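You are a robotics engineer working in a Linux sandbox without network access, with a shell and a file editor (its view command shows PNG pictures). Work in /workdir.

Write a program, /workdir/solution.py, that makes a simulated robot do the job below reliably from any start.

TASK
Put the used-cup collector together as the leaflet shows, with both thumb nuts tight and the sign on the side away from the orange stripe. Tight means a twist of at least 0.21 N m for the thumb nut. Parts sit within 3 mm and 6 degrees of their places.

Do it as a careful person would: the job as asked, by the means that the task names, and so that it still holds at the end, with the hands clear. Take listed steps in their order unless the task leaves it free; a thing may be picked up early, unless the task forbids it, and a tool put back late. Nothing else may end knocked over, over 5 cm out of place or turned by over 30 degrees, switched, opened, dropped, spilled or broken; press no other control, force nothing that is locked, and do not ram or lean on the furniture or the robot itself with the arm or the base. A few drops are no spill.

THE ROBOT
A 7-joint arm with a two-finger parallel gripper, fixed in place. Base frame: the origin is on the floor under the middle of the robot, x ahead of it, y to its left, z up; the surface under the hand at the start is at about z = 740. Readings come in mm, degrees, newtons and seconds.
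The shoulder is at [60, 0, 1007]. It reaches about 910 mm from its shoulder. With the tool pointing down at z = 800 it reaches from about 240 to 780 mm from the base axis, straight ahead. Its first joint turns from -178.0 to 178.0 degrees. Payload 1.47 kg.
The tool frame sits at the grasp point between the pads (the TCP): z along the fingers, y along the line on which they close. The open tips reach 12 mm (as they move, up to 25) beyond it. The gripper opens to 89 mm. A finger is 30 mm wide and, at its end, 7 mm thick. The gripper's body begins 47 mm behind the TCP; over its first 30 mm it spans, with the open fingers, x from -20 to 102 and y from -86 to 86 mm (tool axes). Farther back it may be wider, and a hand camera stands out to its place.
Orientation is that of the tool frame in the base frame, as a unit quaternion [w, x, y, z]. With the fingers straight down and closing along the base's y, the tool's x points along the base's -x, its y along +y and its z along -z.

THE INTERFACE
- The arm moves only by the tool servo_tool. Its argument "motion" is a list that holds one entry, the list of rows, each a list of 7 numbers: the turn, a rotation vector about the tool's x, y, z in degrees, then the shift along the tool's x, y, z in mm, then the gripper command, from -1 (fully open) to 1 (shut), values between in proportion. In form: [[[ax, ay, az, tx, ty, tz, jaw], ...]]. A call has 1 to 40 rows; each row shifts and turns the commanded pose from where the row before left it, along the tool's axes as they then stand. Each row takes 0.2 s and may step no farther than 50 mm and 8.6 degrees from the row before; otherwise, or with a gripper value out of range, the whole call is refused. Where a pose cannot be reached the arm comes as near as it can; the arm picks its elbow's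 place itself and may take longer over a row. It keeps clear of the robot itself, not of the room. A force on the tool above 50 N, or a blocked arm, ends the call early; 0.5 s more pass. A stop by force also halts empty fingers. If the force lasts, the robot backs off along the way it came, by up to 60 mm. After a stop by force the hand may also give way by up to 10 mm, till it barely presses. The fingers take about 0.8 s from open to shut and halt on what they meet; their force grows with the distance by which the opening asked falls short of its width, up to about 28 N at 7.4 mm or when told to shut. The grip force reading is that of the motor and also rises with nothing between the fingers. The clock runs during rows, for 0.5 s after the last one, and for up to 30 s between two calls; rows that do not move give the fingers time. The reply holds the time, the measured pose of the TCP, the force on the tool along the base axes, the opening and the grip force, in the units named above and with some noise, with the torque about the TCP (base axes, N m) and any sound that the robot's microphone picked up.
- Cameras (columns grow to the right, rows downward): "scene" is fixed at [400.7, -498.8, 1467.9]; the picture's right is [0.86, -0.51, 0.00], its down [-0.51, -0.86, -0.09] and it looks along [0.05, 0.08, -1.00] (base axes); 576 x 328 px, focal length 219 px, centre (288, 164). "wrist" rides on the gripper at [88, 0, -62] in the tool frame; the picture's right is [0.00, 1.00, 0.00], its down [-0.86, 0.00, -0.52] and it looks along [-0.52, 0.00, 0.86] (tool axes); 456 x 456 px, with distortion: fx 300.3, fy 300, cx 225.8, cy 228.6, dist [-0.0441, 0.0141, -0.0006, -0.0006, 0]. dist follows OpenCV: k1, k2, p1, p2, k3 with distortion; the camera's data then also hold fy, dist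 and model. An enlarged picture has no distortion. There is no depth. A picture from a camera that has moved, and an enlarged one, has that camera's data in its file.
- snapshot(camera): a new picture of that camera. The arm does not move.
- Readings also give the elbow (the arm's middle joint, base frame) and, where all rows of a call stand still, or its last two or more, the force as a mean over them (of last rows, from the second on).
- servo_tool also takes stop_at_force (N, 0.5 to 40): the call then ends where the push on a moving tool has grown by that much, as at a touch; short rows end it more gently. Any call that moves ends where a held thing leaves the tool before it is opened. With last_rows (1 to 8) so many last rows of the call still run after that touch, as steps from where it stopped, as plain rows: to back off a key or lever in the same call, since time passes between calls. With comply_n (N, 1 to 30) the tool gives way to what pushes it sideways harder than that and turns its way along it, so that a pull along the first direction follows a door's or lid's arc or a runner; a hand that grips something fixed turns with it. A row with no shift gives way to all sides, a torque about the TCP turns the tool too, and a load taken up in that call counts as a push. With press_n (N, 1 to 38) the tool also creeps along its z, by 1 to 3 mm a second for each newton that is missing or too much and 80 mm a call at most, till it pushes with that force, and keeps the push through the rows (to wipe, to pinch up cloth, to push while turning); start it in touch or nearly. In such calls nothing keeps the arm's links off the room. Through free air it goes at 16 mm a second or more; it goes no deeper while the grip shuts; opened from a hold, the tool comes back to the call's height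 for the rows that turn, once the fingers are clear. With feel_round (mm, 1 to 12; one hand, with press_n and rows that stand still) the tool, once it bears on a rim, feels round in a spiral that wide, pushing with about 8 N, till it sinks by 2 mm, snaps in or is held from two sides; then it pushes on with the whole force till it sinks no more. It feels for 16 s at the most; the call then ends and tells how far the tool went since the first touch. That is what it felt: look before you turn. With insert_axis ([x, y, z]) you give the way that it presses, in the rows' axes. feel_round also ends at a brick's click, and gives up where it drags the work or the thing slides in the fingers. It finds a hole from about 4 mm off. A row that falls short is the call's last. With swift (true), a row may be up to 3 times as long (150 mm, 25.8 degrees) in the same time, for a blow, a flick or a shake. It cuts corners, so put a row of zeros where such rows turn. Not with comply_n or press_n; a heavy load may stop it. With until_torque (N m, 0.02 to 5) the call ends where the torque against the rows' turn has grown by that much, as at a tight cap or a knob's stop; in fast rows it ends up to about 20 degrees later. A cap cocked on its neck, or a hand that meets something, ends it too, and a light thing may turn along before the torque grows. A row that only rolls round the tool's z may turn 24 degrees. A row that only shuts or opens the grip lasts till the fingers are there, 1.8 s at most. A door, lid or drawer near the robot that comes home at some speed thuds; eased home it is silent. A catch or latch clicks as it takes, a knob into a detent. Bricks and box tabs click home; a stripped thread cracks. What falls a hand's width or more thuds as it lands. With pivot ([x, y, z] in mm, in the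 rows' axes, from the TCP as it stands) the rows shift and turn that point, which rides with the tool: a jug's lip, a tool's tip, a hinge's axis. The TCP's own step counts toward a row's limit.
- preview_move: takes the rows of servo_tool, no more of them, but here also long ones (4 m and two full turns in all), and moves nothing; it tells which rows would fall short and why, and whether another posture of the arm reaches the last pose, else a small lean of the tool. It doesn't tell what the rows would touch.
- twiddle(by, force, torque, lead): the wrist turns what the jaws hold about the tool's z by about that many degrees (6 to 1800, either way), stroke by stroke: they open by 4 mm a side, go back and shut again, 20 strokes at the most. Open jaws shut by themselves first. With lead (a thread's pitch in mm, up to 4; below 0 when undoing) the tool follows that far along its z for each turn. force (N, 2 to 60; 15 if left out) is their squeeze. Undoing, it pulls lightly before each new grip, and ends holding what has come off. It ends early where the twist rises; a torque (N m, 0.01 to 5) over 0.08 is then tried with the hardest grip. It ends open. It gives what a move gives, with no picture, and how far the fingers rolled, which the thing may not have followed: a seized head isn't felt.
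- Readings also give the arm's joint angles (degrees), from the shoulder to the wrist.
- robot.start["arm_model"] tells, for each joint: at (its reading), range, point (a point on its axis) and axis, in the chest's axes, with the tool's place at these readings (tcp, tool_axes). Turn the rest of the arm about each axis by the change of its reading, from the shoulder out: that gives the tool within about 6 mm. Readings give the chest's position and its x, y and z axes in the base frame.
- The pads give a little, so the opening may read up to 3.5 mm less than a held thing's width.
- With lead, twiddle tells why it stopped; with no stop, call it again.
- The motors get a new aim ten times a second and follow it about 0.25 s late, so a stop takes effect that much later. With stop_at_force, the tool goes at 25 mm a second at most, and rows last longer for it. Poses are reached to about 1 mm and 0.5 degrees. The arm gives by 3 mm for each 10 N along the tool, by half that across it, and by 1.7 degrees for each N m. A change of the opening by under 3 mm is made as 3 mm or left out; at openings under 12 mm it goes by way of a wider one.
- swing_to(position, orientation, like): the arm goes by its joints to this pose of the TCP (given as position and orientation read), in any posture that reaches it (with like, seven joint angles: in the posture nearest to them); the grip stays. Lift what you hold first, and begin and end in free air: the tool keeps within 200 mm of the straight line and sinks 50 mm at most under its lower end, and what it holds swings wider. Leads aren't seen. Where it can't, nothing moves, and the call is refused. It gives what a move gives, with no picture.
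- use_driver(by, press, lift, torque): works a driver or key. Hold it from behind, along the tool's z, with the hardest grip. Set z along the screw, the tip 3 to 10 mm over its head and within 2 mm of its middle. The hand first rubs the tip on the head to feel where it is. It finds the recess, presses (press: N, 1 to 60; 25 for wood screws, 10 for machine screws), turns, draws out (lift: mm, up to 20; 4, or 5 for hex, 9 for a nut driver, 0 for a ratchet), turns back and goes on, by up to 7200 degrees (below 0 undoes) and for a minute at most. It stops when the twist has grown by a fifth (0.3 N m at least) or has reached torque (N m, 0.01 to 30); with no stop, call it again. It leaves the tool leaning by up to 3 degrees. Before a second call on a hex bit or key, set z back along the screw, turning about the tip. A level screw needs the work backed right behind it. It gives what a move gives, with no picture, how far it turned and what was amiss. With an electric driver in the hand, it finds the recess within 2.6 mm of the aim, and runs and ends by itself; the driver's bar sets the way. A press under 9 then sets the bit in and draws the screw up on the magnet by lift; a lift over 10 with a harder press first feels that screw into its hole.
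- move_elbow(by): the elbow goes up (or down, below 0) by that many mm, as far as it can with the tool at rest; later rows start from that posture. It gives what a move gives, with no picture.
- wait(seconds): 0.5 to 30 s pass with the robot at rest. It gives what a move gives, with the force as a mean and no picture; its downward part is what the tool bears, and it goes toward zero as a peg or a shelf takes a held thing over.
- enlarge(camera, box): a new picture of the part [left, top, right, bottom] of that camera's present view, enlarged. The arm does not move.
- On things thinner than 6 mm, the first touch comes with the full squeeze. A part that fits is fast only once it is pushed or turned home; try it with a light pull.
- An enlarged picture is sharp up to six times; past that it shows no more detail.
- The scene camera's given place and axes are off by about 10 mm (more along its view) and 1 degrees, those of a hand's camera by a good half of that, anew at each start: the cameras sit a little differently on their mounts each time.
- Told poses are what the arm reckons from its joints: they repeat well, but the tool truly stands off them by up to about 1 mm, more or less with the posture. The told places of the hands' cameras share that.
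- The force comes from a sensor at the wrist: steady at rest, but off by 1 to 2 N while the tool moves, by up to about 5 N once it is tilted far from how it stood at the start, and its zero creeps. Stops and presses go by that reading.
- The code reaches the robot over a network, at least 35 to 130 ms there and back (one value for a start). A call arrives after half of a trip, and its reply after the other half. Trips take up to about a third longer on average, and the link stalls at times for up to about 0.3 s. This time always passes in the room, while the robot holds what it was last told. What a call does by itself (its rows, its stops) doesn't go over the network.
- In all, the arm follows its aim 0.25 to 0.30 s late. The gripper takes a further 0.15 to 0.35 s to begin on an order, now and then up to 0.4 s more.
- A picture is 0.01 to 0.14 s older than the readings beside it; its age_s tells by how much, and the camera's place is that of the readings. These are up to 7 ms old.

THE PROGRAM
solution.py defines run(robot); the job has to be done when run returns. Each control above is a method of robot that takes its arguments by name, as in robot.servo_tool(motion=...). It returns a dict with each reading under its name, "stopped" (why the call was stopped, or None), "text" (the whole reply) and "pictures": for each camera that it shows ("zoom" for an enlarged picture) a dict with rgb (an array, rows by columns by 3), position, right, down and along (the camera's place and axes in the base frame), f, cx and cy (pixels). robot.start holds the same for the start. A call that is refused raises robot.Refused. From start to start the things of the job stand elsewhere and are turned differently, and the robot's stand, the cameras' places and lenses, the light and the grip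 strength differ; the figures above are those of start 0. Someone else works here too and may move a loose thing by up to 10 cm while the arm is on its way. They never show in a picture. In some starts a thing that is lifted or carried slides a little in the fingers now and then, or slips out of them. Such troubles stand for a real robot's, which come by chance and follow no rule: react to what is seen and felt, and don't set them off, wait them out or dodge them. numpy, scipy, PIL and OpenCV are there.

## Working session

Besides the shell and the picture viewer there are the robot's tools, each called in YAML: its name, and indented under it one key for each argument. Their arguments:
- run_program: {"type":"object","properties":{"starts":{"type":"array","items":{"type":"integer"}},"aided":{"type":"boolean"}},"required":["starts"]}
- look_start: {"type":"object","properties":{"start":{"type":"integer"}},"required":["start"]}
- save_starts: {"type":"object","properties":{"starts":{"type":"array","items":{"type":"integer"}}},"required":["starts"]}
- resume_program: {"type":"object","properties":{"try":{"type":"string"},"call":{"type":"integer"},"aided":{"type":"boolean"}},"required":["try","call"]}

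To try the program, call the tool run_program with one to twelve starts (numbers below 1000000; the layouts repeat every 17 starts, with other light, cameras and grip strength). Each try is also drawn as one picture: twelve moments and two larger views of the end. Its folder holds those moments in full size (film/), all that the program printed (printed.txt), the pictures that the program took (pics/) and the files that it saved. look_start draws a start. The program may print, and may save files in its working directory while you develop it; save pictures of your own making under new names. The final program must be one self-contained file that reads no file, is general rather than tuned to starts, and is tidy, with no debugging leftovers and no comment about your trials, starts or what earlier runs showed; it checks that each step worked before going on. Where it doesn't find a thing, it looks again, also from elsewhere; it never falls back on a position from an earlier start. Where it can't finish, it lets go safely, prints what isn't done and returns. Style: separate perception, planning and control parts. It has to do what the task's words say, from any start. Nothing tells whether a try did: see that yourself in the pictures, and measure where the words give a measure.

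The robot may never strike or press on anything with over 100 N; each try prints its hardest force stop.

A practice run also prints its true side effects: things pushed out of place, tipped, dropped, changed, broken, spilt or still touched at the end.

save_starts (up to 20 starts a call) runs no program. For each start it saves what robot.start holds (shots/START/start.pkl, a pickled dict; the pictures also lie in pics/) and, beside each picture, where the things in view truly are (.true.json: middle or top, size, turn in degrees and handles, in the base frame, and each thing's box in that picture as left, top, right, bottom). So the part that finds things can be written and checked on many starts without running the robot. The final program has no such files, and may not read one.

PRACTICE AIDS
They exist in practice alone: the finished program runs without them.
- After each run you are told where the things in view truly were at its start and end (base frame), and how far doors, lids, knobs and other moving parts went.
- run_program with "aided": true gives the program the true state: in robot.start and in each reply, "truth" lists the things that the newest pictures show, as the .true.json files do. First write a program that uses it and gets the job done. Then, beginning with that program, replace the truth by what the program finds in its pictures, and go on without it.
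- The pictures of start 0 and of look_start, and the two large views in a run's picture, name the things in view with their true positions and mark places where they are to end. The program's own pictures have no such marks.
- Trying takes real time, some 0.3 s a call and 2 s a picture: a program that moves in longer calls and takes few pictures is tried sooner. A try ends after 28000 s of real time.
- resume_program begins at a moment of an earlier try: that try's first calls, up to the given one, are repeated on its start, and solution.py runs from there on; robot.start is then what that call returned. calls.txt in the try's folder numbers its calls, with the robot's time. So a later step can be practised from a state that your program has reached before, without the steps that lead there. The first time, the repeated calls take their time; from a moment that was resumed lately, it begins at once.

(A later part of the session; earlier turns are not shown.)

```bash
cd /workdir; grep -nE "^(class|def) |^    def " solution.py | cut -c1-150
```

```text
33:def unit(v):
38:def turn(axis, angle):
42:def turn_vector(rotation):
46:def turn_between(a, b):
52:def angle_between(a, b):
56:def heading(v):
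60:def wrap(angle):
64:def pose(position=(0, 0, 0), rotation=np.eye(3)):
70:def twist(values):
75:def twist_of(matrix):
79:def inverse(matrix):
83:def apply(matrix, points):
87:def shifted(matrix, shift):
91:def between(a, b, share):
102:def _line(a, b, spacing):
109:class Lathe:
113:    def __init__(self, profile, at=(0, 0), soft=()):
122:    def contains(self, points):
129:    def edges(self, eye, spacing):
152:class Block:
155:    def __init__(self, size, heights, at=(0, 0), corner=0.):
159:    def contains(self, points, margin=.2):
164:    def edges(self, eye, spacing):
172:class Hole:
175:    def __init__(self, piece):
178:    def contains(self, points):
182:class Placed:
185:    def __init__(self, shape, at):
188:    def contains(self, points):
191:    def edges(self, eye, spacing):
196:class Shape:
199:    def __init__(self, *pieces):
202:    def contains(self, points):
211:    def edges(self, eye, spacing):
215:    def hides(self, points, eye, depth=150):
220:def disc(radius, low, high, at=(0, 0)):
224:class Bulk:
227:    def __init__(self, size, heights, at=(0, 0), bore=0):
232:    def distance(self, points):
242:    def skin(self, spacing):
253:class Grip:
259:    def __init__(self, point, bite, width, opening, spins=(0,), leans=range(-140, 141, 10), corner=None):
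263:    def cramped(self):
271:class Part:
277:    def __init__(self, name, shape, bulk, paint=None, painted=None, rests=(np.eye(4),), symmetry=0, landmark=None,
291:class Thing:
294:    def __init__(self, part, at):
304:    def middle(self):
308:    def skin(self):
312:    def upright(self):
316:def joined(things):
324:def lying(tilt, height):
422:def tip_reach(opening):
427:def finger_corners(opening):
435:def hidden(points, eye, things):
452:class Camera:
455:    def __init__(self, picture, tool):
463:    def axes(picture):
466:    def set_balance(self, view, grey_points):
470:    def box_around(self, tool, points):
480:class View:
483:    def __init__(self, camera, picture, tcp, opening):
499:    def pose(self):
502:    def project(self, points, camera_pose=None):
506:    def scale(self, point):
510:    def cover(self, corners, margin=1.):
516:    def read(self, layer, pixels):
521:    def directions(self, blur):
528:    def paint(self, name):
543:    def outline(self, shape, at, spacing=5, blockers=()):
554:    def edge_match(self, points, normals, blur=0):
561:    def crosswise_match(self, points, normals, blur=0):
567:    def paint_match(self, name, points):
572:    def nearest_edges(self, pixels, normals, reach):
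590:class Sighting:
593:    def __init__(self, views, part, at, blockers):
610:def measure(views, part, guess, spread, blockers=(), frame=None):
618:    def placed(values):
621:    def outlines(values, spacing):
625:    def narrow():
642:    def settle(values):
660:class Ground:
664:    def __init__(self, centre, things):
675:    def dropped(self, origins, part, way):
685:def candidates(views, part, ways, places, step, agreeing, most=6, ground=None):
729:def same_pose(part, a, b, distance, angle):
737:def seated(part, at, seat):
742:def ways_to_lie(part, rest):
750:def grid(frame, x_range, y_range, step):
754:def calibrate(camera, sightings, base):
761:    def misses(values):
772:def slack(shift, rise, tilt, spin):
777:def levelled(at, height=TABLE):
782:def settled(part, at, level):
794:def find(views, part, places, step, taken, count=1):
816:def ways_to_fall(part):
830:def find_fallen(views, thing, centre, reach, step, others, hints=()):
858:def overlap(thing, other):
864:def slot_match(view, plate):
870:def text_match(view, sign):
877:def end_for_end(part):
881:def right_way_round(views, part, at):
890:def sign_by_its_ends(view, at, pads):
906:def nut_gap(view, nut):
917:def stripe_share(view, base):
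928:def hand(position, facing, lean=0.):
936:class Kinematics:
940:    def __init__(self, start):
951:    def forward(self, joints):
961:    def reach(self, tool, joints):
974:    def solve(self, tool):
986:def hand_points(opening):
998:class Scene:
1004:    def __init__(self, site, shoulder):
1014:    def of(self, part):
1017:    def place_fittings(self, at):
1020:    def built(self):
1024:    def shift_built(self, shift):
1031:    def strayed(self, place):
1035:    def obstacles(self, without=()):
1041:    def canopy(self):
1046:    def hazard(self, part, places):
1057:    def open_table(self, step):
1063:def gap(points, obstacles, enough=40.):
1074:def backed(tool, distance):
1078:def strain(joints):
1084:def postures_between(a, b):
1090:def cheapest_way(count, pairs, costs, place_free, leg_free):
1109:def spins(part):
1115:class Planner:
1119:    def __init__(self, kinematics, scene, camera):
1122:    def room(self, joints, points, without=(), table=True, more=()):
1130:    def free(self, tool, points, margin, most_strain=np.inf):
1135:    def viewpoint(self, target, distance, facing, lean, points, blockers):
1146:    def way_out(self, tool, distance, points):
1152:    def exits(self, tool, joints, points):
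1166:    def route(self, start, joints, goal, points):
1196:    def low_route(self, start, joints, goal, points, part, hold):
1238:    def holds(part, grip):
1249:    def stance(self, part, at, grip, hold, without=(), margin=2., dislike=lambda tool: 0):
1273:    def picks(self, thing, grip):
1286:    def grasp(self, thing, goal, picks=None):
1302:    def openness(self, place, obstacles):
1308:    def open_spots(self, thing):
1317:    def moves(self, thing, rests, most_spots):
1329:    def stopover(self, thing, further=True):
1345:    def ways_into_the_open(self, thing):
1359:    def touch(thing, rotation, side):
1369:    def nudge(self, thing):
1403:class Trouble(Exception):
1407:class Setback(Exception):
1411:class Arm:
1415:    def __init__(self, robot, kinematics):
1420:    def _read(self, reply):
1426:    def _servo(self, rows, **options):
1432:    def picture(self, box):
1435:    def rest(self, seconds=.5):
1438:    def follow(self, path, **options):
1455:    def move(self, goal, step=25., **options):
1461:    def feel(self, goal, force=5):
1465:    def swing(self, joints):
1479:    def raise_elbow(self):
1485:    def set_fingers(self, opening):
1489:    def search_hole(self, direction, radius, force):
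1495:    def twiddle(self, by, **options):
1504:class Bench:
1510:    def __init__(self, robot):
1520:    def riding(self):
1525:    def swing(self, joints):
1530:    def move(self, goal, step=25.):
1534:    def travel(self, goal):
1546:    def look(self, points=None):
1553:    def look_from(self, target, distance, sides, points=None, blockers=()):
1564:    def others(self, thing):
1572:    def find_base(self):
1599:    def survey(self):
1618:    def take_stock(self, views):
1626:    def search_table(self, views):
1635:    def find_stripe(self):
1648:    def check_collector(self):
1674:    def locate(self, thing):
1698:    def search(self, thing, places):
1716:    def look_around(self, thing, place):
1734:class Assembly(Bench):
1741:    def keep_trying(self, step, check=None):
1757:    def pick(self, thing, grip, hold, spin):
1795:    def check_hold(self, also=np.zeros((0, 3))):
1821:    def carrying_to(self, at):
1829:    def bring_over(self, at, height):
1837:    def lower(self, target, depth):
1850:    def insert(self, carrier, seat, depth):
1868:    def let_go(self):
1876:    def set_down(self, at):
1886:    def recover(self):
1901:    def fit(self, part, carrier, seat, depth):
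1930:    def take(self, thing):
1953:    def nudge(self, thing, first, way, dragging):
1969:    def straddle(self, thing):
1981:    def gap_under(nut):
1984:    def turn_nut(self, nut, turns, **options):
2001:    def run_down(self, nut):
2009:    def tighten(self, nut):
2018:    def stand_straight(self, sign):
2043:    def fit_tubes(self):
2047:    def fit_nuts(self):
2055:    def fit_sign(self):
2059:    def steps(self):
2075:    def withdraw(self):
2087:def run(robot):
```

```bash
cd /workdir; cat dev/src/e_kinematics.py dev/src/f_planning.py
```

```text
# ============================================================================
# Planning
# ============================================================================

def hand(position, facing, lean=0.):
    """A tool pose with the fingers down and the camera looking towards `facing`.

    A positive lean swings the fingertips towards the camera's side.
    """
    return pose(position, turn(Z, facing) @ turn(Y, lean) @ np.diag([-1., 1, -1]))


class Kinematics:
    """The arm's postures; its third joint, which swings the elbow aside, is left as it is."""
    FREE = [0, 1, 3, 4, 5, 6]

    def __init__(self, start):
        model = start["arm_model"]
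        chest = pose(start["chest position"], np.transpose(start["chest axes"]))
        self.rest, limits = np.array(model["at"]), np.array(model["range"])
        self.lowest = np.maximum(limits[:, 0] + 10, [-180, -50, -180, 36, -120, -60, -180])
        self.highest = np.minimum(limits[:, 1] - [10, 10, 10, 3, 10, 10, 10], [180, 180, 180, 180, 120, 180, 180])
        self.points = apply(chest, model["point"])
        self.axes = unit(np.array(model["axis"]) @ chest[:3, :3].T)
        self.tool = chest @ pose(model["tcp"], Rotation.from_matrix(np.transpose(model["tool_axes"])).as_matrix())
        self.shoulder = self.points[0]

    def forward(self, joints):
        """The tool's pose, and the point and the axis of each joint."""
        turns = Rotation.from_rotvec(self.axes * (joints - self.rest)[:, None], degrees=True).as_matrix()
        moved, points, axes = np.eye(4), [], []
        for point, axis, rotation in zip(self.points, self.axes, turns):
            points.append(apply(moved, point))
            axes.append(moved[:3, :3] @ axis)
            moved = moved @ pose(point - rotation @ point, rotation)
        return moved @ self.tool, np.array(points), np.array(axes)

    def reach(self, tool, joints):
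        """The posture in which the arm comes to a tool pose from this one, or None."""
        joints = joints.astype(float)
        for _ in range(30):
            reached, points, axes = self.forward(joints)
            miss = np.r_[tool[:3, 3] - reached[:3, 3], 3.5 * turn_vector(tool[:3, :3] @ reached[:3, :3].T)]
            if np.abs(miss).max() < .3:
                return joints
            effect = np.c_[np.radians(np.cross(axes, reached[:3, 3] - points)), 3.5 * axes][self.FREE].T
            step = np.linalg.solve(effect.T @ effect + .02 * np.eye(6), effect.T @ miss)
            joints[self.FREE] += step * min(1, 25 / np.abs(step).max())
        return None

    def solve(self, tool):
        """The posture for a tool pose with the elbow straight up, or None where it is out of easy reach."""
        bearing = heading(tool[:3, 3] - 250 * tool[:3, 2] - self.shoulder)
        level = turn_between(tool[:3, 2], -Z) @ tool[:3, 0]
        joints = self.reach(tool, np.array([bearing, 10, 0, 100, 0, 70, wrap(bearing - heading(level))]))
        if joints is None:
            return None
        joints[6] = wrap(joints[6])
        within = ((joints > self.lowest) & (joints < self.highest)).all()
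        return joints if within and abs(joints[5]) > 12 else None  # a straight wrist moves badly


def hand_points(opening):
    """Points all over the gripper, its camera and the wrist, in the tool frame."""
    fingers = [(x, side * (opening / 2 + share * np.interp(back, *FINGER)), tip_reach(opening) - back)
               for side in SIDES for back in range(0, 121, 5) for x in (-15, -5, 5, 15) for share in (0, .35, .7, 1)]
    return np.vstack([fingers, _HAND_BODY])


_HAND_BODY = np.vstack([piece.skin(11) for piece in (
    Bulk((44, 100), (-77, -47)), Bulk((76, 106), (-150, -77)), Bulk((88,), (-290, -150)),
    Bulk((34, 60), (-88, -47), (87, 0)), Bulk((66, 40), (-150, -88), (71, 0)))])


class Scene:
    """The things of the job, and the room around them that the arm must keep out of.

    `site` lies under the middle of the base, with x pointing away from the robot.
    """

    def __init__(self, site, shoulder):
        self.site, self.things = site, []
        self.place_fittings(site)
        self.unseen = []  # room that is kept clear till it has been looked at
        self.table = (Bulk((3000, 3000), (-100, 0)), site)
        self.robot = (Bulk((240,), (-600, 100)), pose(shoulder))
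        self.walls = [(Bulk((100, 3000), (0, 900), (350, 0)), site), (Bulk((220, 400), (0, 370), (190, 670)), site)]
        self.neighbours = [(Bulk((540, 400), (0, 70), (30, 670)), site),  # the low things on the next tables
                           (Bulk((540, 400), (0, 40), (30, -680)), site)]

    def of(self, part):
        return [thing for thing in self.things if thing.part is part]

    def place_fittings(self, at):
        self.things[:3] = Thing(FITTINGS, at), Thing(STAND, at), Thing(LEAFLET, at @ LEAFLET_AT)

    def built(self):
        """The base, and what is fitted on it."""
        return self.of(BASE) + [thing for thing in self.things if thing.part in KIT and not thing.loose]

    def shift_built(self, shift):
        """Notes that the base has moved with all that is on it."""
        for thing in self.built():
            thing.at = shift @ thing.at
        for thing in self.things:
            thing.seat = None if thing.seat is None else shift @ thing.seat

    def strayed(self, place):
        """Whether a place is on one of the next tables, or at their border."""
        return gap(place[None], self.neighbours) < 25

    def obstacles(self, without=()):
        """All that is in the way of reaching for these things; one that has strayed is reached for by feel."""
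        neighbours = [] if any(self.strayed(thing.middle) for thing in without) else self.neighbours
        return self.walls + neighbours + self.unseen + [(piece, thing.at) for thing in self.things
                                                        if thing not in without for piece in thing.part.bulk]

    def canopy(self):
        """The room that the loose things might take if someone moved them."""
        return [(Bulk((thing.part.size + 150,), (TABLE, thing.skin[:, 2].max())), pose(thing.middle * [1, 1, 0]))
                for thing in self.things if thing.loose]

    def hazard(self, part, places):
        """How bad a fall from these places is: worse from high up, and near an edge, the leaflet or a tube."""
        x, y, height = np.moveaxis(apply(inverse(self.site), places), -1, 0)
        rolls = 1.3 * np.maximum(height, 0) + 15
        hazard = (.2 + height / 200 + 10 * np.exp(-(x + 255) / rolls) + 3 * np.exp((np.abs(y) - 470) / rolls)
                  + 8 * (x > 30) * (np.abs(y) < 260))
        for tube in self.of(TUBE) if part not in (TUBE, PLATE) else ():
            aside = np.linalg.norm((places - tube.middle)[..., :2], axis=-1)
            hazard += 20 * tube.upright * np.clip((80 - aside) / 35, 0, 1)
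        return hazard

    def open_table(self, step):
        """Places all over the table where a part may lie."""
        places = grid(np.eye(4), (-260, 290), (-470, 460), step)
        return apply(self.site, places[(places[:, 0] < 78) | (np.abs(places[:, 1]) > 222)])


def gap(points, obstacles, enough=40.):
    """The least distance from the points to the obstacles, counted up to `enough`."""
    middle = (points.min(0) + points.max(0)) / 2
    radius = np.linalg.norm(points - middle, axis=1).max()
    for bulk, at in obstacles:
        back = inverse(at)
        if bulk.distance(apply(back, middle)) < radius + enough:
            enough = min(enough, bulk.distance(apply(back, points)).min())
    return enough


def backed(tool, distance):
    return shifted(tool, -distance * tool[:3, 2])


def strain(joints):
    """How awkward a posture is: the arm drawn back or folded far, the wrist bent back, or the hand rolled far."""
    return (max(0, -35 - joints[1]) / 2 + max(0, joints[3] - 140) / 5 + 12 * (joints[5] < 0)
            + max(0, abs(joints[6]) - 130) / 10)


def postures_between(a, b):
    """Postures all along the swing from a to b, the coarse steps first."""
    postures = np.linspace(a, b, int(np.abs(b - a) @ [12, 12, 6, 9, 6, 6, 3] / 25) + 3)[1:-1]
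    return postures[np.argsort([format(i + 1, "012b")[::-1] for i in range(len(postures))])]


def cheapest_way(count, pairs, costs, place_free, leg_free):
    """The cheapest way from place 0 to place 1 by the legs `pairs`, or None. Only likely ways are checked."""
    costs = costs.copy()
    while True:
        legs = np.isfinite(costs)
        graph = csr_matrix((costs[legs], pairs[legs].T), (count, count))
        onward, way = csgraph.dijkstra(graph, False, 1, return_predecessors=True)[1], [0]
        while way[-1] > 1 or len(way) == 1:
            way.append(int(onward[way[-1]]))
        if way[-1] < 0:
            return None
        closed = np.isin(pairs, [place for place in way[1:-1] if not place_free(place)]).any(1)
        for leg in () if closed.any() else map(sorted, zip(way, way[1:])):
            closed |= not leg_free(*leg) and (pairs == leg).all(1)
        if not closed.any():
            return way
        costs[closed] = np.inf


def spins(part):
    """The turns that leave a part looking the same."""
    ends = [np.eye(4), end_for_end(part)] if part is TUBE else [np.eye(4)]
    return [end @ pose(rotation=turn(Z, angle)) for end in ends for angle in range(0, 360, part.symmetry or 15)]


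class Planner:
    """Chooses tool poses and paths that the arm can reach and that touch nothing."""
    LINK_RADIUS = 58

    def __init__(self, kinematics, scene, camera):
        self.kinematics, self.scene, self.camera = kinematics, scene, camera

    def room(self, joints, points, without=(), table=True, more=()):
        """How far the arm, and these points that ride on the tool, are from everything."""
        tool, centres, _ = self.kinematics.forward(joints)
        obstacles = self.scene.obstacles(without) + [self.scene.table] * table + list(more)
        links = np.vstack([np.linspace(a, b, 8) for a, b in zip(centres[3:6], centres[4:7])])
        return min(gap(apply(tool, points), obstacles + [self.scene.robot]),
                   gap(links, obstacles + [self.scene.table], 40 + self.LINK_RADIUS) - self.LINK_RADIUS)

    def free(self, tool, points, margin, most_strain=np.inf):
        """Whether the arm gets there with this margin."""
        joints = self.kinematics.solve(tool)
        return joints is not None and strain(joints) < most_strain and self.room(joints, points) > margin

    def viewpoint(self, target, distance, facing, lean, points, blockers):
        """A free tool pose that shows the target from about this distance and side, past the things `blockers`."""
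        options = itertools.product(range(-180, 180, 30), (0, -15, 15, -30, 30), (1, .8, 1.2, .6))
        for aside, tilt, share in sorted(options, key=lambda o: abs(o[0]) / 3 + abs(o[1]) + 70 * abs(o[2] - 1)):
            tool = hand((0, 0, 0), facing + aside, lean + tilt)
            tool = shifted(tool, target - apply(tool @ self.camera.on_tool, share * distance * Z))
            eye = (tool @ self.camera.on_tool)[:3, 3]
            if not hidden(target[None], eye, blockers)[0] and self.free(tool, points, 30, 3.5):
                return tool
        return None

    def way_out(self, tool, distance, points):
        """The farthest pose, up to this distance behind the tool, that the hand can freely back to."""
        steps = np.arange(20, distance + 1, 5)
        free = itertools.takewhile(lambda back: self.free(backed(tool, back), points, 1), steps[2:])
        return backed(tool, max([min(distance, 25), *free]))

    def exits(self, tool, joints, points):
        """(distance, tool pose, posture) for the places that a free straight move leads to."""
        found, least = [(0, tool, joints)], min(self.room(joints, points) - 1, 6)
        inward = unit((self.kinematics.shoulder - tool[:3, 3]) * [1, 1, 0])
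        for way in Z, unit(Z + .5 * inward), unit(Z - .5 * inward), -tool[:3, 2]:
            for distance in range(20, 321, 20):
                moved = shifted(tool, distance * way)
                posture = None if self.kinematics.solve(moved) is None else self.kinematics.reach(moved, joints)
                if posture is None or self.room(posture, points) < least:
                    break
                if distance % 40 == 0 and not any(np.allclose(moved, other[1], atol=5) for other in found):
                    found.append((distance + 20 * (way is not Z), moved, posture))
        return found

    def route(self, start, joints, goal, points):
        """A free way: the pose to go straight to, and the postures to swing through from there.

        The last of them leads straight to the goal. None if there is no such way.
        """
        end = self.kinematics.solve(goal)
        if end is None:
            return None

        def free(posture):
            return self.room(posture, points, more=canopy) > margin

        def clear(a, b):
            return all(map(free, postures_between(a, b)))

        exits = self.exits(start, joints, points), self.exits(goal, end, points)
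        detours = [self.kinematics.solve(pose(apply(self.scene.site, (x, y, z)), tool[:3, :3]))
                   for z in (220, 300, 150) for x in (-150, -230) for y in (0, -200, 200) for tool in (start, goal)]
        for margin, canopy in (20, self.scene.canopy()), (25, ()), (10, ()):
            outs, ins = ([way for way in ways if free(way[2])] for ways in exits)
            for a, b in sorted(itertools.product(outs, ins), key=lambda pair: pair[0][0] + pair[1][0]):
                if clear(a[2], b[2]):
                    return a[1], [b[2]]
            for via in (posture for posture in detours if posture is not None and free(posture)):
                a = next((a for a in outs if clear(a[2], via)), None)
                b = a and next((b for b in ins if clear(via, b[2])), None)
                if b:
                    return a[1], [via, b[2]]
        return None

    def low_route(self, start, joints, goal, points, part, hold):
        """Like `route`, for a held part: by short swings, and where it comes to the least harm if it slips out."""
        end = self.kinematics.solve(goal)
        if end is None:
            return None

        def underside(tool):
            return np.r_[apply(tool @ hold, part.middle)[:2], apply(tool, points)[:, 2].min()]

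        def distances(place):
            return np.linalg.norm((place - ends)[:, :2], axis=1)

        def free(posture):
            near_ends = rooms - 2 + .1 * np.linalg.norm(underside(self.kinematics.forward(posture)[0]) - ends, axis=1)
            return self.room(posture, points) > min(17, *near_ends)

        @functools.cache
        def posture_at(i):
            """The hand turns on the way, and is through with that before the last stretch."""
            gone, left = np.maximum(distances(places[i]) - [20, 110], [0, 1e-3])
            tool = self.kinematics.forward(joints + gone / (gone + left) * (end - joints))[0]
            posture = (joints, end)[i] if i < 2 else self.kinematics.solve(shifted(tool, places[i] - underside(tool)))
            return posture if i < 2 or posture is not None and free(posture) else None

        @functools.cache
        def leg_free(i, j):
            return all(map(free, postures_between(posture_at(i), posture_at(j))))

        ends = np.array([underside(start), underside(goal)])
        rooms = np.array([self.room(posture, points) for posture in (joints, end)])
        spots = [spot for spot in grid(pose(ends[1], self.scene.site[:3, :3]), (-420, 421), (-700, 701), 35)
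                 if distances(spot).sum() < distances(ends[0]).sum() + 240]
        levels = TABLE + np.array([40, 60, 95, 135, 170, 205, 250])
        heights = [ends[1, 2], *levels[np.abs(levels - ends[1, 2]) > 8]]
        places = np.vstack([ends, [(*spot[:2], height) for spot in [ends[0]] + spots for height in heights]])
        pairs = KDTree(places).query_pairs(120, output_type="ndarray")
        a, b = places[pairs[:, 0]], places[pairs[:, 1]]
        costs = np.linalg.norm(b - a, axis=1) * self.scene.hazard(part, np.linspace(a, b, 5)).mean(0) + 25
        way = cheapest_way(len(places), pairs, costs, lambda i: posture_at(i) is not None, leg_free)
        return way and (start, [posture_at(i) for i in way[1:]])

    @staticmethod
    def holds(part, grip):
        """The tool's poses in the part's frame that hold it, the straightest first, each with its drawback."""
        for offset, lean, spin in itertools.product(grip.offsets, sorted(grip.leans, key=abs), grip.spins):
            hold = backed(hand(grip.point, spin, lean), tip_reach(grip.width) - grip.bite) @ pose(offset * X)
            if grip.corner is not None:
                if hold[:3, 2] @ grip.corner < .4:
                    continue
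                hold = shifted(hold, -FINGER_WIDTH / 2 * np.sign(hold[:3, 0] @ grip.corner) * hold[:3, 0])
            if gap(apply(hold, _HAND_BODY), [(piece, np.eye(4)) for piece in part.bulk]) > 3:
                yield hold, abs(lean) / 4 + abs(offset)

    def stance(self, part, at, grip, hold, without=(), margin=2., dislike=lambda tool: 0):
        """The drawback of the best turn of a part at `at` for the hand to stand in this hold, and that turn.

        The hand has to be free there, and also a little way up and back.
        """
        points, options = hand_points(grip.opening), []
        for spin in spins(part):
            tool = at @ spin @ hold
            tilt = angle_between(tool[:3, 2], -Z)
            if tilt < 100 and gap(apply(tool, points), [self.scene.table]) > 1:
                options.append((tilt / 8 + tilt ** 2 / 200 + 40 * abs(tool[2, 1]), spin))
        best, obstacles = (np.inf, None), self.scene.obstacles(without)
        for drawback, spin in sorted(options, key=lambda option: option[0]):
            tool, room = at @ spin @ hold, 20
            for shift in 0, 25 * Z, -25 * tool[:3, 2], 50 * unit(Z - tool[:3, 2]):
                if room > margin and drawback + 60 / room < best[0]:
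                    room = gap(apply(shifted(tool, shift), points), obstacles, room)
            if room > margin and drawback + 60 / room < best[0]:
                postures = [self.kinematics.solve(t) for t in (tool, shifted(tool, 40 * Z), backed(tool, 40))]
                if all(q is not None and self.room(q, points, without, table=False) > margin for q in postures):
                    best = min(best, (drawback + 60 / room + strain(postures[0]) + dislike(tool), spin),
                               key=lambda option: option[0])
        return best

    def picks(self, thing, grip):
        """The holds in which a thing can be taken where it lies, the best first: (drawback, hold, its turn)."""
        def dislike(tool):
            eye = (backed(tool, 40) @ self.camera.on_tool)[:3, 3]
            blocked = hidden(thing.skin[::5], eye, [other for other in self.scene.things if other is not thing])
            alike = [abs(tool[:3, 1] @ old[:3, 1]) > .9 and tool[:3, 2] @ old[:3, 2] > .99 for old in thing.tried]
            return 20 * max(blocked.mean() - .25, 0) + 15 * sum(alike)

        stances = [(drawback, hold, *self.stance(thing.part, thing.at, grip, hold, [thing], dislike=dislike))
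                   for hold, drawback in self.holds(thing.part, grip)]
        return sorted(((drawback + more, hold, spin) for drawback, hold, more, spin in stances if spin is not None),
                      key=lambda pick: pick[0])

    def grasp(self, thing, goal, picks=None):
        """How to take a thing so that it can be put at `goal`, or None.

        That is a grip, a hold (the tool's pose in the thing's frame) and the turn of that frame that it goes with.
        """
        for grip in thing.part.grips:
            least, best = np.inf, None
            for picking, hold, spin in picks(grip) if picks else self.picks(thing, grip):
                if picking < least:
                    drawback = picking + self.stance(thing.part, goal, grip, hold, [thing])[0]
                    if drawback < least:
                        least, best = drawback, (grip, hold, spin)
            if best:
                return best
        return None

    def openness(self, place, obstacles):
        """How much room there is around and above a place on the table, and to the table's edges."""
        x, y, _ = apply(inverse(self.scene.site), place)
        column = np.array([[*place[:2], TABLE + z] for z in (5, 50, 110)])
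        return gap(column, obstacles, min(x + 240, 470 - abs(y), 130))

    def open_spots(self, thing):
        """The most open places on the table, some way apart."""
        obstacles, places = self.scene.obstacles([thing]), grid(self.scene.site, (-170, 200), (-370, 371), 20)
        rooms, spots = [self.openness(place, obstacles) for place in places], []
        for i in np.argsort(rooms)[::-1]:
            if rooms[i] > 45 and all(np.linalg.norm(places[i] - spot) > 90 for spot in spots):
                spots.append(places[i])
        return spots

    def moves(self, thing, rests, most_spots):
        """The free poses on the table, lying in these ways, that a thing can be taken to, each with its grasp."""
        picks, part = functools.cache(lambda grip: self.picks(thing, grip)), thing.part
        obstacles = self.scene.obstacles([thing])
        for rest, spot in itertools.product(rests, self.open_spots(thing)[:most_spots]):
            for angle in range(0, 360, 360 if rest[2, 2] > .99 else 45):
                at = pose(spot, self.scene.site[:3, :3] @ turn(Z, angle)) @ rest
                at = shifted(at, (spot - apply(at, part.middle)) * [1, 1, 0])
                grasp = gap(apply(at, part.skin), obstacles) > 10 and self.grasp(thing, at, picks)
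                if grasp:
                    yield at, grasp

    def stopover(self, thing, further=True):
        """A pose on the table from which a thing is easier to take, and the grasp to get it there; or None."""
        def from_there(at, plan):
            now, thing.at = thing.at, at
            found, thing.at = plan(), now
            return found

        for at, grasp in self.moves(thing, thing.part.stopovers, 5):
            if at[2, 2] > thing.at[2, 2] + .6 or from_there(at, lambda: self.grasp(thing, thing.seat)):
                return at, grasp
        as_it_lies = min(thing.part.rests, key=lambda rest: abs(rest[2, 2] - thing.at[2, 2]))
        for at, grasp in itertools.islice(self.moves(thing, [as_it_lies], 2), 8 * further):
            if from_there(at, lambda: self.stopover(thing, False)):
                return at, grasp
        return None

    def ways_into_the_open(self, thing):
        """The directions in which a thing can slide towards more open room: (that room, direction, how far)."""
        obstacles, skin, ways = self.scene.obstacles([thing]), thing.skin, []
        least = min(gap(skin, obstacles), 0) - 2
        for angle in range(0, 360, 15):
            way = self.scene.site[:3, :3] @ turn(Z, angle) @ X
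            lengths = itertools.takewhile(lambda d: gap(skin + d * way, obstacles) > least, range(10, 241, 10))
            rooms = [(self.openness(thing.middle + d * way, obstacles) - .1 * d, d) for d in lengths if d > 20]
            room, length = max(rooms, default=(0, 0))
            if length and room > min(self.openness(thing.middle, obstacles), 40):
                ways.append((room, way, length))
        return ways

    @staticmethod
    def touch(thing, rotation, side):
        """The tool pose, turned like this, in which the shut fingers stand just off a thing on this side, or on top."""
        points, body = hand_points(0) @ rotation.T, [(bulk, thing.at) for bulk in thing.part.bulk]
        lowest = points[points[:, 2] < points[:, 2].min() + 1].mean(0)
        height = max(thing.skin[:, 2].min() + 3, thing.middle[2] - 10)
        place, off = np.r_[thing.middle[:2], height] - lowest, 1 if side[2] else 5
        while (clear := gap(place + points, body)) < off:
            place = place + max(off + .5 - clear, 1) * side
        return pose(place, rotation)

    def nudge(self, thing):
        """A stroke of the shut fingers that takes a thing into more open room, or None.

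        That is the first tool pose, the shift, and whether they drag the thing from above for want of room behind it.
        """
        def room(tool, bodies):
            return gap(apply(tool, points), bodies, 8)

        obstacles, body = self.scene.obstacles([thing]), [(bulk, thing.at) for bulk in thing.part.bulk]
        points, ways, strokes = hand_points(0), self.ways_into_the_open(thing), []
        random, tall = np.random.default_rng(len(thing.tried)), thing.upright and thing.part.size > 80
        for _ in range(2000 if ways else 0):
            openness, way, length = ways[random.integers(len(ways))]
            bearing, tilt, facing, chance = random.uniform(0, [360, 55, 360, 1])
            dragging = chance < .5 and not tall
            rotation = turn(turn(Z, bearing) @ X, tilt) @ hand((0, 0, 0), facing)[:3, :3]
            tool = self.touch(thing, rotation, Z if dragging else -way)
            rooms = (room(shifted(tool, d * way), obstacles) for d in range(0, min(length, 70) + 1, 10))
            rooms = list(itertools.takewhile(lambda least: least > 2, rooms))
            if len(rooms) > 2:
                flat_on = 0 if dragging else abs(tool[:3, 1] @ way)
                merit = .3 * openness + 3 * (min(rooms) + len(rooms)) - .2 * tilt + 12 * flat_on
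                strokes.append((merit, tool, 10 * (len(rooms) - 1) * way, dragging))
        for _, tool, shift, dragging in sorted(strokes, key=lambda stroke: -stroke[0]):
            down, up = ([shifted(tool, end + z * Z) for z in range(10, 51, 10)] for end in (0, shift))
            if (all(room(t, obstacles) > 2 for t in down + up) and all(room(t, body) > 2 for t in down)
                    and all(self.free(t, points[:1], 1) for t in (tool, down[-1], up[-1]))):
                return tool, shift, dragging
        return None
```

```bash
cd /workdir; cat dev/src/g_control.py; head -c 1500 runs/054_start199/calls.txt; wc -l runs/054_start199/calls.txt; cat dev/rl.py dev/build.sh
```

```text
# ============================================================================
# Control
# ============================================================================

class Trouble(Exception):
    """Something did not go as planned; the step is tried again."""


class Setback(Exception):
    """An earlier step has come undone."""


class Arm:
    """Moves the tool and the fingers, and keeps the latest readings."""
    WIDEST = 88.9

    def __init__(self, robot, kinematics):
        self.robot, self.kinematics, self.jaw = robot, kinematics, -1.
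        self._read(robot.start)
        self.aim = self.tool  # the commanded pose, from which the rows of servo_tool count

    def _read(self, reply):
        w, x, y, z = reply["orientation"]
        self.tool = pose(reply["position"], Rotation.from_quat([x, y, z, w]).as_matrix())
        self.joints, self.opening = np.array(reply["joint angles"]), reply["grip_width"]
        self.stopped, self.fell_short = reply.get("stopped"), "out of reach" in reply.get("text", "")

    def _servo(self, rows, **options):
        try:
            self._read(self.robot.servo_tool(motion=[[[*map(float, row), self.jaw] for row in rows]], **options))
        except self.robot.Refused as refusal:
            raise Trouble(f"a move was refused ({refusal})") from refusal

    def picture(self, box):
        return self.robot.enlarge(camera="wrist", box=box)["pictures"]["zoom"]

    def rest(self, seconds=.5):
        self._read(self.robot.wait(seconds=seconds))

    def follow(self, path, **options):
        """Goes through these poses, which lie close together; False if it was stopped on the way."""
        for first in range(0, len(path), 40):
            poses = [self.aim] + path[first:first + 40]
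            self._servo([np.roll(twist_of(inverse(a) @ b), 3) for a, b in zip(poses, poses[1:])], **options)
            self.aim = self.tool if self.fell_short else poses[-1]
            miss = twist_of(inverse(poses[-1]) @ self.aim)
            if np.linalg.norm(miss[:3]) > 6 or np.linalg.norm(miss[3:]) > 2.5:
                self.stopped = self.stopped or "out of reach"
            if self.stopped:
                self.aim = self.tool
                if "on the row's line" in self.stopped:
                    line = [between(a, b, share) for a, b in zip(poses, poses[1:]) for share in np.linspace(0, 1, 21)]
                    self.aim = min(line, key=lambda at: np.linalg.norm((at - self.tool)[:3, 3]))
                return False
        return True

    def move(self, goal, step=25., **options):
        """Goes straight to the goal; False if it was stopped on the way."""
        way = twist_of(inverse(self.aim) @ goal)
        count = int(np.ceil(max(np.linalg.norm(way[:3]) / step, np.linalg.norm(way[3:]) / 6, 1)))
        return self.follow([between(self.aim, goal, (i + 1) / count) for i in range(count)], **options)

    def feel(self, goal, force=5):
        """Goes slowly to the goal; False if it touched something first."""
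        return self.move(goal, 4, stop_at_force=force)

    def swing(self, joints):
        """Goes by the joints to this posture; False if it was stopped on the way."""
        tool = self.kinematics.forward(joints)[0]
        x, y, z, w = Rotation.from_matrix(tool[:3, :3]).as_quat().tolist()
        try:
            self._read(self.robot.swing_to(position=tool[:3, 3].tolist(), orientation=[w, x, y, z],
                                           like=joints.tolist()))
        except self.robot.Refused:
            count = int(np.abs(joints - self.joints) @ [15, 15, 10, 10, 8, 8, 6] / 35) + 2
            path = [self.kinematics.forward(posture)[0] for posture in np.linspace(self.joints, joints, count)]
            return self.move(path[0]) and self.follow(path[1:])
        self.aim = self.tool if self.stopped else tool
        return not self.stopped

    def raise_elbow(self):
        """Brings the elbow back up if it has sunk to one side, as it does in twiddling: swings from there dip."""
        if abs(self.joints[2]) > 35:
            with contextlib.suppress(self.robot.Refused):
                self._read(self.robot.move_elbow(by=300))

    def set_fingers(self, opening):
        self.jaw = float(np.clip(1 - 2 * opening / self.WIDEST, -1, 1))
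        self._servo(np.zeros((2, 6)))

    def search_hole(self, direction, radius, force):
        """Presses the held part along `direction` and lets it feel round for the way in."""
        self._servo(np.zeros((2, 6)), press_n=force, feel_round=radius,
                    insert_axis=(self.aim[:3, :3].T @ direction).tolist())
        self.aim = self.tool

    def twiddle(self, by, **options):
        self._read(self.robot.twiddle(by=float(by), **options))
        self.aim, self.jaw = self.tool, float(np.clip(1 - 2 * self.opening / self.WIDEST, -1, 1))


1 1.4 s servo_tool
2 4.8 s swing_to
3 5.9 s wait
4 5.9 s enlarge
5 10.5 s wait
6 10.6 s enlarge
7 13.0 s swing_to
8 13.8 s servo_tool
9 14.8 s wait
10 14.9 s enlarge
11 18.9 s swing_to
12 19.6 s servo_tool
13 20.7 s wait
14 20.7 s enlarge
15 22.9 s swing_to
16 23.7 s servo_tool
17 24.7 s wait
18 24.8 s enlarge
19 27.5 s swing_to
20 29.0 s servo_tool
21 30.1 s wait
22 30.1 s enlarge
23 32.6 s swing_to
24 34.1 s servo_tool
25 35.2 s wait
26 35.2 s enlarge
27 37.6 s swing_to
28 38.4 s servo_tool
29 39.5 s wait
30 39.5 s enlarge
31 44.4 s swing_to
32 45.2 s servo_tool
33 46.2 s wait
34 46.3 s enlarge
35 49.2 s swing_to
36 50.7 s servo_tool
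37 51.8 s wait
38 51.9 s enlarge
39 83.9 s swing_to
40 84.7 s servo_tool
41 85.7 s wait
42 85.8 s enlarge
43 89.9 s swing_to
44 90.6 s servo_tool
45 91.7 s wait
46 91.8 s enlarge
47 94.1 s swing_to
48 94.8 s servo_tool
49 95.9 s wait
50 96.0 s enlarge
51 99.5 s servo_tool
52 105.2 s swing_to
53 106.2 s servo_tool
54 107.2 s wait
55 107.3 s enlarge
56 108.3 s servo_tool
57 111.9 s servo_tool
58 114.0 s servo_tool
59 115.3 s servo_tool
60 116.5 s servo_tool
61 117.6 s wait
62 117.6 s enlarge
63 121.5 s swing_to
64 122.4 s swing_to
65 123.6 s swing_to
66 124.7 s swing_to
67 126.6 s swing_to
68 127.4 s servo_tool
69 128.4 s wait
70 128.5 s enlarge
71 130.0 s servo_tool
72 132.2 s servo_tool
73 134.6 s servo_tool
74 136.8 s servo_tool
75 137.8 s wait
76 137.9 s enlarge
77 143.4 s swing_to
78 144.2 s servo_tool
79 145.2 s wait
80 145.3 s enlarge
81 11039 runs/054_start199/calls.txt
from env import *
PARTS={p.name:p for p in list(globals().values()) if isinstance(p,Part)}
class Run:
    def __init__(s,name):
        s.dir=glob.glob(f'/workdir/runs/{name}*')[0]; s.D=pickle.load(open(s.dir+'/log.pkl','rb')); s.L=s.D['log']; st=s.D['start']
        s.K=Kinematics(st); s.cam=Camera(st['pictures']['wrist'],s.K.tool)
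    def view(s,k):
        e=s.L[k]; s.cam.mount=e['mount']; s.cam.balance=e.get('balance',s.cam.balance); return View(s.cam,e['pic'],e['pic'].get('tcp',e['tool'][:3,3]),e['pic'].get('opening',e['opening']))
    def base(s,k): return [t for t in s.L[k]['things'] if t[0]=='base'][0][1]['at']
    def scene(s,k):
        e=s.L[k]; S=Scene(s.D['site'],s.K.shoulder)
        if any(n=='fittings' for n,d in e['things']): S.things=[]
        for n,d in e['things']:
            if n in PARTS: t=Thing(PARTS[n],None); t.__dict__.update(d); S.things.append(t)
        if not S.of(STAND): S.things.insert(1,Thing(STAND,S.things[0].at))
        s.cam.mount=e['mount']
        return S,Planner(s.K,S,s.cam)
#!/bin/bash
cd /workdir/dev; cat src/*.py $@ dbg.py > ../solution.py; python -m py_compile ../solution.py && wc -l ../solution.py
```

```bash
cd /workdir; cat dev/src/h_job.py | sed -n 1,330p
```

```text
# ============================================================================
# The job
# ============================================================================

class Bench:
    """The robot at its table: it moves about freely and keeps track of where things are."""
    ABOVE = (180, 31)  # (facing, lean) at which the hand camera looks straight down
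    ALL_SIDES = (ABOVE, (270, 10), (90, 10), (0, 5))
    LOW_SIDES = (ABOVE, (270, -5), (90, -5))

    def __init__(self, robot):
        self.kinematics = Kinematics(robot.start)
        self.arm = Arm(robot, self.kinematics)
        self.camera = Camera(robot.start["pictures"]["wrist"], self.kinematics.tool)
        self.scene = self.planner = self.base = None
        self.held = self.grip = self.hold = None  # the thing in the fingers, its grip, its pose in the tool frame
        self.patience = 60                        # how many more places it will search for things that have left theirs

    # ---- moving and looking ----

    def riding(self):
        """Points on everything that moves with the tool."""
        points = hand_points(self.arm.opening)
        return np.vstack([points, apply(self.hold, self.held.part.skin)]) if self.held else points

    def swing(self, joints):
        if not self.arm.swing(joints):
            raise Trouble(f"the arm was stopped on its way ({self.arm.stopped})")
        self.arm.raise_elbow()

    def move(self, goal, step=25.):
        if not self.arm.move(goal, step):
            raise Trouble(f"the arm was stopped on its way ({self.arm.stopped})")

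    def travel(self, goal):
        self.arm.raise_elbow()
        task = self.arm.aim, self.arm.joints, goal, self.riding()
        route = self.held and self.planner.low_route(*task, self.held.part, self.hold) or self.planner.route(*task)
        if route is None:
            raise Trouble("there is no free way for the arm")
        if not np.allclose(route[0], self.arm.aim):
            self.move(route[0])
        for joints in route[1]:
            self.swing(joints)
        self.move(goal)

    def look(self, points=None):
        """A picture of these points, or of all that the hand camera sees."""
        self.arm.rest()
        whole = [0, 0, self.camera.width, self.camera.width]
        box = whole if points is None else self.camera.box_around(self.arm.tool, points)
        return View(self.camera, self.arm.picture(box), self.arm.tool[:3, 3], self.arm.opening)

    def look_from(self, target, distance, sides, points=None, blockers=()):
        """Pictures of the target from about these sides (facing on the site, lean), as far as the arm gets there."""
        views = []
        for facing, lean in sides:
            facing += heading(self.scene.site[:3, 0])
            tool = self.planner.viewpoint(target, distance, facing, lean, self.riding(), blockers)
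            if tool is not None:
                self.travel(tool)
                views.append(self.look(points))
        return views

    def others(self, thing):
        """All things but this one, with the held thing where it is now."""
        if self.held:
            self.held.at = self.arm.tool @ self.hold
        return [other for other in self.scene.things + [self.held] if other and other is not thing]

    # ---- finding things ----

    def find_base(self):
        """Sweeps the table with the camera till the base is seen; sets up the scene around it."""
        foot = self.kinematics.shoulder * [1, 1, 0]
        self.move(shifted(self.arm.aim, max(TABLE + 370 - self.arm.aim[2, 3], 0) * Z))
        first = heading(self.arm.tool[:3, 3] - foot)
        for radius, aside in itertools.product((430, 520), (0, -25, 25, -50, 50, -80, 80)):
            bearing = first + aside
            joints = self.kinematics.solve(hand(foot + turn(Z, bearing) @ [radius, 0, TABLE + 370], bearing + 180, 31))
            if joints is None:
                continue
            self.swing(joints)
            view = self.look()
            places = grid(pose([*view.pose[:2, 3], TABLE]), (-340, 340), (-340, 340), 8)
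            for guess in candidates([view], BASE, ways_to_lie(BASE, np.eye(4)), places, 8, 1, 2):
                sighting = measure([view], BASE, guess, slack(8, 4, .7, 3))
                if sighting.edges > .6 and sighting.in_view > .4:
                    site = levelled(sighting.at)
                    if site[:3, 0] @ (site[:3, 3] - foot) < 0:
                        site = site @ HALF_TURN
                    self.camera.set_balance(view, apply(sighting.at, BASE.flecks))
                    self.scene = Scene(site, self.kinematics.shoulder)
                    self.planner = Planner(self.kinematics, self.scene, self.camera)
                    self.base = Thing(BASE, site)
                    self.scene.things.append(self.base)
                    return self.look()
        raise Trouble("the base is nowhere to be seen")

    def survey(self):
        """Looks over the table, sets the camera right by the base, and finds all parts."""
        views = [self.find_base()]
        site = self.scene.site
        self.scene.unseen = [(Bulk((560, 900), (0, 140), (10, 0)), site)]
        for x, y, distance, side in ((-20, 290, 420, self.ABOVE), (-20, 30, 380, (270, 0)), (-20, 0, 380, self.ABOVE),
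                                     (-20, -280, 400, self.ABOVE), (110, -320, 380, self.ABOVE),
                                     (-30, -260, 420, (270, 5)), (0, -30, 380, (90, 0)), (-40, 260, 420, (90, 5))):
            views += self.look_from(apply(site, (x, y, 20)), distance, [side])
        for spread in slack(9, 5, .7, 2), slack(3, 3, .7, 1):
            sightings = [(view, measure([view], BASE, self.base.at, spread)) for view in views]
            good = [(view, seen.at) for view, seen in sightings if seen.edges > .5 and seen.in_view > .7]
            if len(good) < 3:
                raise Trouble("the base does not show well enough to set the camera by it")
            self.base.at = calibrate(self.camera, good, levelled(self.base.at))
        note("calibration", len(good), twist_of(self.camera.mount), twist_of(self.base.at))
        self.scene.place_fittings(levelled(self.base.at))
        self.search_table(views)
        self.scene.unseen = []
        note("things", len(views), [(t.part.name, twist_of(inverse(self.base.at) @ t.at).round().tolist()) for t in self.scene.things])

    def take_stock(self, views):
        """Notes the missing parts that these pictures show; True if none is missing any more."""
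        for part, count in KIT.items():
            missing = count - len(self.scene.of(part))
            for at in find(views, part, self.scene.open_table(6), 6, self.scene.things, missing) if missing else ():
                self.scene.things.append(Thing(part, at))
        return all(len(self.scene.of(part)) == count for part, count in KIT.items())

    def search_table(self, views):
        """Adds pictures from all over the table to these, till every part is found."""
        for side in self.ALL_SIDES[:3]:
            if len(views) > 5 and self.take_stock(views):
                return
            for x, y in (120, 320), (-100, 300), (-140, 0), (-100, -300), (140, -320):
                views += self.look_from(apply(self.scene.site, (x, y, 20)), 360, [side])
        self.take_stock(views)

    def find_stripe(self):
        """Turns the base's frame so that its x points away from the orange stripe."""
        front, plain = apply(self.base.at, [(-58, y, z) for y in (-70, 70) for z in (-10, 30)]), 0
        for facing in 50, -50, 25, -25:
            for view in self.look_from(front.mean(0), 330, [(facing, -20)], front):
                orange, in_view = stripe_share(view, self.base.at)
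                note("stripe", orange, in_view, view=view)
                if in_view > .5 and orange > .5:
                    return
                plain += in_view > .5
        if plain < 2:
            raise Trouble("the front of the base does not show")
        self.base.at = self.base.at @ HALF_TURN

    def check_collector(self):
        """Sees that the base stands where it stood, following it if not, and that what was fitted is still on it."""
        built = self.scene.built()
        whole, rest = joined(built), [thing for thing in self.scene.things if thing not in built]
        middle, views = apply(self.base.at, 60 * Z), []
        for sides in self.ALL_SIDES[:1], self.ALL_SIDES[1:]:
            views += self.look_from(middle, 400, sides)
            guesses = [self.base.at]
            if len(views) > 1:
                ways = [pose(self.base.at[2, 3] * Z, self.base.at[:3, :3] @ turn(Z, a)) for a in range(-32, 33, 4)]
                places = grid(pose(middle * [1, 1, 0]), (-120, 121), (-120, 121), 6)
                guesses += candidates(views, whole, ways, places, 6, 2)
            best = max((measure(views, whole, guess, slack(4, .1, .02, 2), rest) for guess in guesses if views),
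                       key=lambda sighting: sighting.merit, default=None)
            if best: note("collector", best, whole, twist_of(inverse(self.base.at) @ best.at), view=views[-1])
            if best and best.merit > (.55 if len(views) == 1 else .4):
                break
        else:
            raise Trouble("the base is nowhere to be seen")
        if not same_pose(BASE, best.at, self.base.at, 1.2, .5):
            self.scene.shift_built(best.at @ inverse(self.base.at))
        for thing in () if any(thing.part is PLATE for thing in built) else built[1:]:
            sighting = measure(views, thing.part, thing.at, slack(1, 1, 1, 1), self.others(thing))
            note("still there", sighting, thing.part)
            if sighting.edges < .35 and sighting.in_view > .3:
                thing.loose = thing.doubtful = True
                raise Setback(f"the {thing.part.name} has left its place")

    def locate(self, thing):
        """Measures a loose thing from above, and searches for it and its neighbours if they are not as they were."""
        near = [other for other in self.scene.things if other.loose and other is not thing
                and np.linalg.norm(other.middle - thing.middle) < 170]
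        for view in [] if thing.doubtful else self.look_from(thing.middle, 250 + .4 * thing.part.size, [self.ABOVE]):
            for other in [thing] + near:
                spread = slack(4, 3, 3, 3) if other.part is PLATE else slack(4, 1.5, 2, 5)
                sighting = measure([view], other.part, other.at, spread, self.others(other))
                if other is thing: note("locate", sighting, other.part, view=view)
                if other is not thing:
                    other.doubtful = sighting.merit < .3 and sighting.in_view > .7
                elif sighting.merit > (.5 if thing.part.size > 100 else .6) and (thing.upright or thing.part is SIGN):
                    thing.at = right_way_round([view], thing.part, sighting.at)
                else:
                    thing.doubtful = True
        if thing.doubtful:
            anew = np.random.default_rng(self.patience).uniform(-35, 35, 3) * [1, 1, 0]  # other viewpoints each time
            places = sorted(grid(self.scene.site, (-130, 131), (-600, 601), 240) + anew,
                            key=lambda place: (self.scene.strayed(place), np.linalg.norm(place - thing.middle)))
            if not self.search(thing, [thing.middle] + places):
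                raise Trouble(f"the {thing.part.name} is nowhere to be seen")
        for other in near:
            if other.doubtful:
                self.search(other, [other.middle])

    def search(self, thing, places):
        """Looks for a thing that has been moved or has fallen, around these places in turn; True if it is found."""
        def worth(sighting):
            """A find counts for less among other people's things, and where it came to nothing before."""
            doubts = sum(same_pose(thing.part, sighting.at, at, 15, 181) for at in thing.finds)
            return sighting.merit * .9 ** (doubts + self.scene.strayed(apply(sighting.at, thing.part.middle)))

        found = []
        for place in places[:self.patience]:
            self.patience -= 1
            found += self.look_around(thing, place)
            if any(worth(sighting) > .57 for sighting in found):
                break
        if found:
            thing.at, thing.doubtful = max(found, key=worth).at, False
            thing.finds.append(thing.at)
        return bool(found)

    def look_around(self, thing, place):
        """What looks like the thing around this place, also on a closer look."""
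        centre, others = np.r_[place[:2], TABLE + 70], [other for other in self.others(thing) if not other.doubtful]
        region = centre + list(itertools.product((-170, 170), (-170, 170), (-70, 60)))
        views = self.look_from(centre, 400, self.ALL_SIDES, region)
        hints = [thing.at] + [between(at, thing.at, share) for at in thing.finds[-1:] for share in (0, .3, .6)]
        guesses = find_fallen(views, thing, centre, 150, 6, others, hints)
        for view in views: note("search", *[x for g in guesses[:3] for x in (g, thing.part)], view=view)
        found = []
        for guess in guesses[:4]:
            if guess.merit > max([.25] + [.85 * sighting.merit for sighting in found]):
                middle = apply(guess.at, thing.part.middle)
                around = middle + (thing.part.size / 2 + 15) * np.r_[np.eye(3), -np.eye(3)]
                views = self.look_from(middle, 200 + .5 * thing.part.size, self.LOW_SIDES, around, others)
                closer = find_fallen(views, thing, middle, 12, 3, others, [guess.at])[:1]
                for view in views: note("examined", *[x for g in closer for x in (g, thing.part)], view=view)
                found += [sighting for sighting in closer if sighting.merit > .55]
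        return found


class Assembly(Bench):
    """Builds the collector step by step."""
    TRIES = 7
    TWIST, LEAST_TWIST = .3, .25  # N m: what the nuts are tightened with, and the least that passes
    MOST_GAP = 1.5                # that a picture may show under a nut which is down
    MOST_LEAN = 2.3               # of the sign in its slot

    def keep_trying(self, step, check=None):
        """Repeats a step, clearing up and doing the check after each trouble, till it goes through."""
        for attempt in range(self.TRIES):
            try:
                if attempt:
                    self.recover()
                if attempt and check:
                    check()
                return step()
            except Trouble as trouble:
                note("TROUBLE", str(trouble))
                if attempt == self.TRIES - 1:
                    raise
                print(f"Trying again: {trouble}.")

    # ---- picking up ----

    def pick(self, thing, grip, hold, spin):
        """Takes the thing with this grasp, and lifts it."""
        arm, part, thing.at = self.arm, thing.part, thing.at @ spin
        thing.tried.append(thing.at @ hold)
        arm.set_fingers(grip.opening)
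        standoff = tip_reach(grip.opening) + 10 - apply(inverse(hold), part.skin)[:, 2].min()
        self.travel(self.planner.way_out(thing.at @ hold, int(np.clip(standoff, 20, 70)), self.riding()))
        view = self.look(thing.skin)
        flat = part is not PLATE and settled(part, thing.at, self.base.at[2, 3]) is not None
        spread = slack(2.5, .15, .3, 1.5) if flat else slack(2.5, 2, 1.5, 1.5)
        if part is SIGN and thing.upright:
            spread[4] = 2.5  # it may lean in its holder
        sighting = measure([view], part, thing.at, spread, self.others(thing), levelled(thing.at, thing.at[2, 3]))
        note("before grasp", sighting, part, twist_of(hold), view=view)
        if sighting.in_view > .3:
            if sighting.merit < .3:
                thing.doubtful = True
                raise Trouble(f"the {part.name} is not where it was")
            thing.at = sighting.at
        tool, clear = thing.at @ hold, arm.aim
        self.move(backed(tool, (inverse(clear) @ tool)[2, 3]))
        if not arm.feel(tool, 4):
            note("met", twist_of(inverse(tool) @ arm.tool), arm.opening, arm.stopped, view=self.look())
            short = (inverse(arm.tool) @ tool)[2, 3]
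            if short > max(.85 * grip.bite, 2):
                self.move(clear)
                raise Trouble(f"the fingers met something on the way to the {part.name}")
            self.move(backed(tool, short + tip_reach(grip.width) - tip_reach(grip.opening)))
        arm.set_fingers(0)
        note("grip", arm.opening)
        if not max(grip.width - 4.5, 1) < arm.opening < grip.width + 4:
            arm.set_fingers(grip.opening)
            self.move(clear)
            raise Trouble(f"the fingers missed the {part.name}")
        self.scene.things.remove(thing)
        self.held, self.grip, thing.source, thing.finds = thing, grip, thing.at, []
        self.hold = shifted(inverse(hold), (inverse(arm.tool) @ tool)[:3, 3] * [1, 0, 1])
        self.move(shifted(arm.aim, 15 * Z), 5)
        self.move(shifted(arm.aim, 25 * Z), 10)
        self.check_hold()

    def check_hold(self, also=np.zeros((0, 3))):
        """Measures how the held thing sits in the fingers now; returns the picture, which `also` shows these points."""
        part, skin = self.held.part, apply(self.arm.tool @ self.hold, self.held.part.skin)
        view = self.look(np.vstack([also, skin + 5 * Z, skin - 18 * Z]))
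        across = view.tool[:3, 1]
        level = unit(np.cross(across, Z)) if abs(across[2]) < .9 else view.tool[:3, 0]
        pads = pose(apply(view.tool, (tip_reach(self.arm.opening) - self.grip.bite) * Z),
                    np.c_[level, across, np.cross(level, across)])
        # It may have slid down, or also swung between the pads, a little or a lot.
        spreads = [.15, .4, 5, .3, .4, .3], [3, .6, 7, .5, 7, .5], [5, .6, 9, .5, 25, .5]
        best, guess = None, view.tool @ self.hold
        if part is SIGN and self.grip.corner is None:
            spreads, guess = [[0, .4, 0, .25, 0, .4]], sign_by_its_ends(view, guess, pads)
        for spread in spreads:
            if best is None or best.edges < .7:
                sighting = measure([view], part, guess, np.array(spread), self.others(self.held), pads)
                if best is None or sighting.edges > best.edges + .1:
                    best = sighting
        note("in hand", best, part, twist_of(inverse(pads) @ best.at @ inverse(view.tool @ self.hold) @ pads), self.arm.opening, view=view)
        if self.arm.opening < 1 or best.merit < .2 < best.in_view:
            raise Trouble(f"the {part.name} is not in the fingers as it was")
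        if best.merit >= .2:
            self.hold = inverse(view.tool) @ best.at
```

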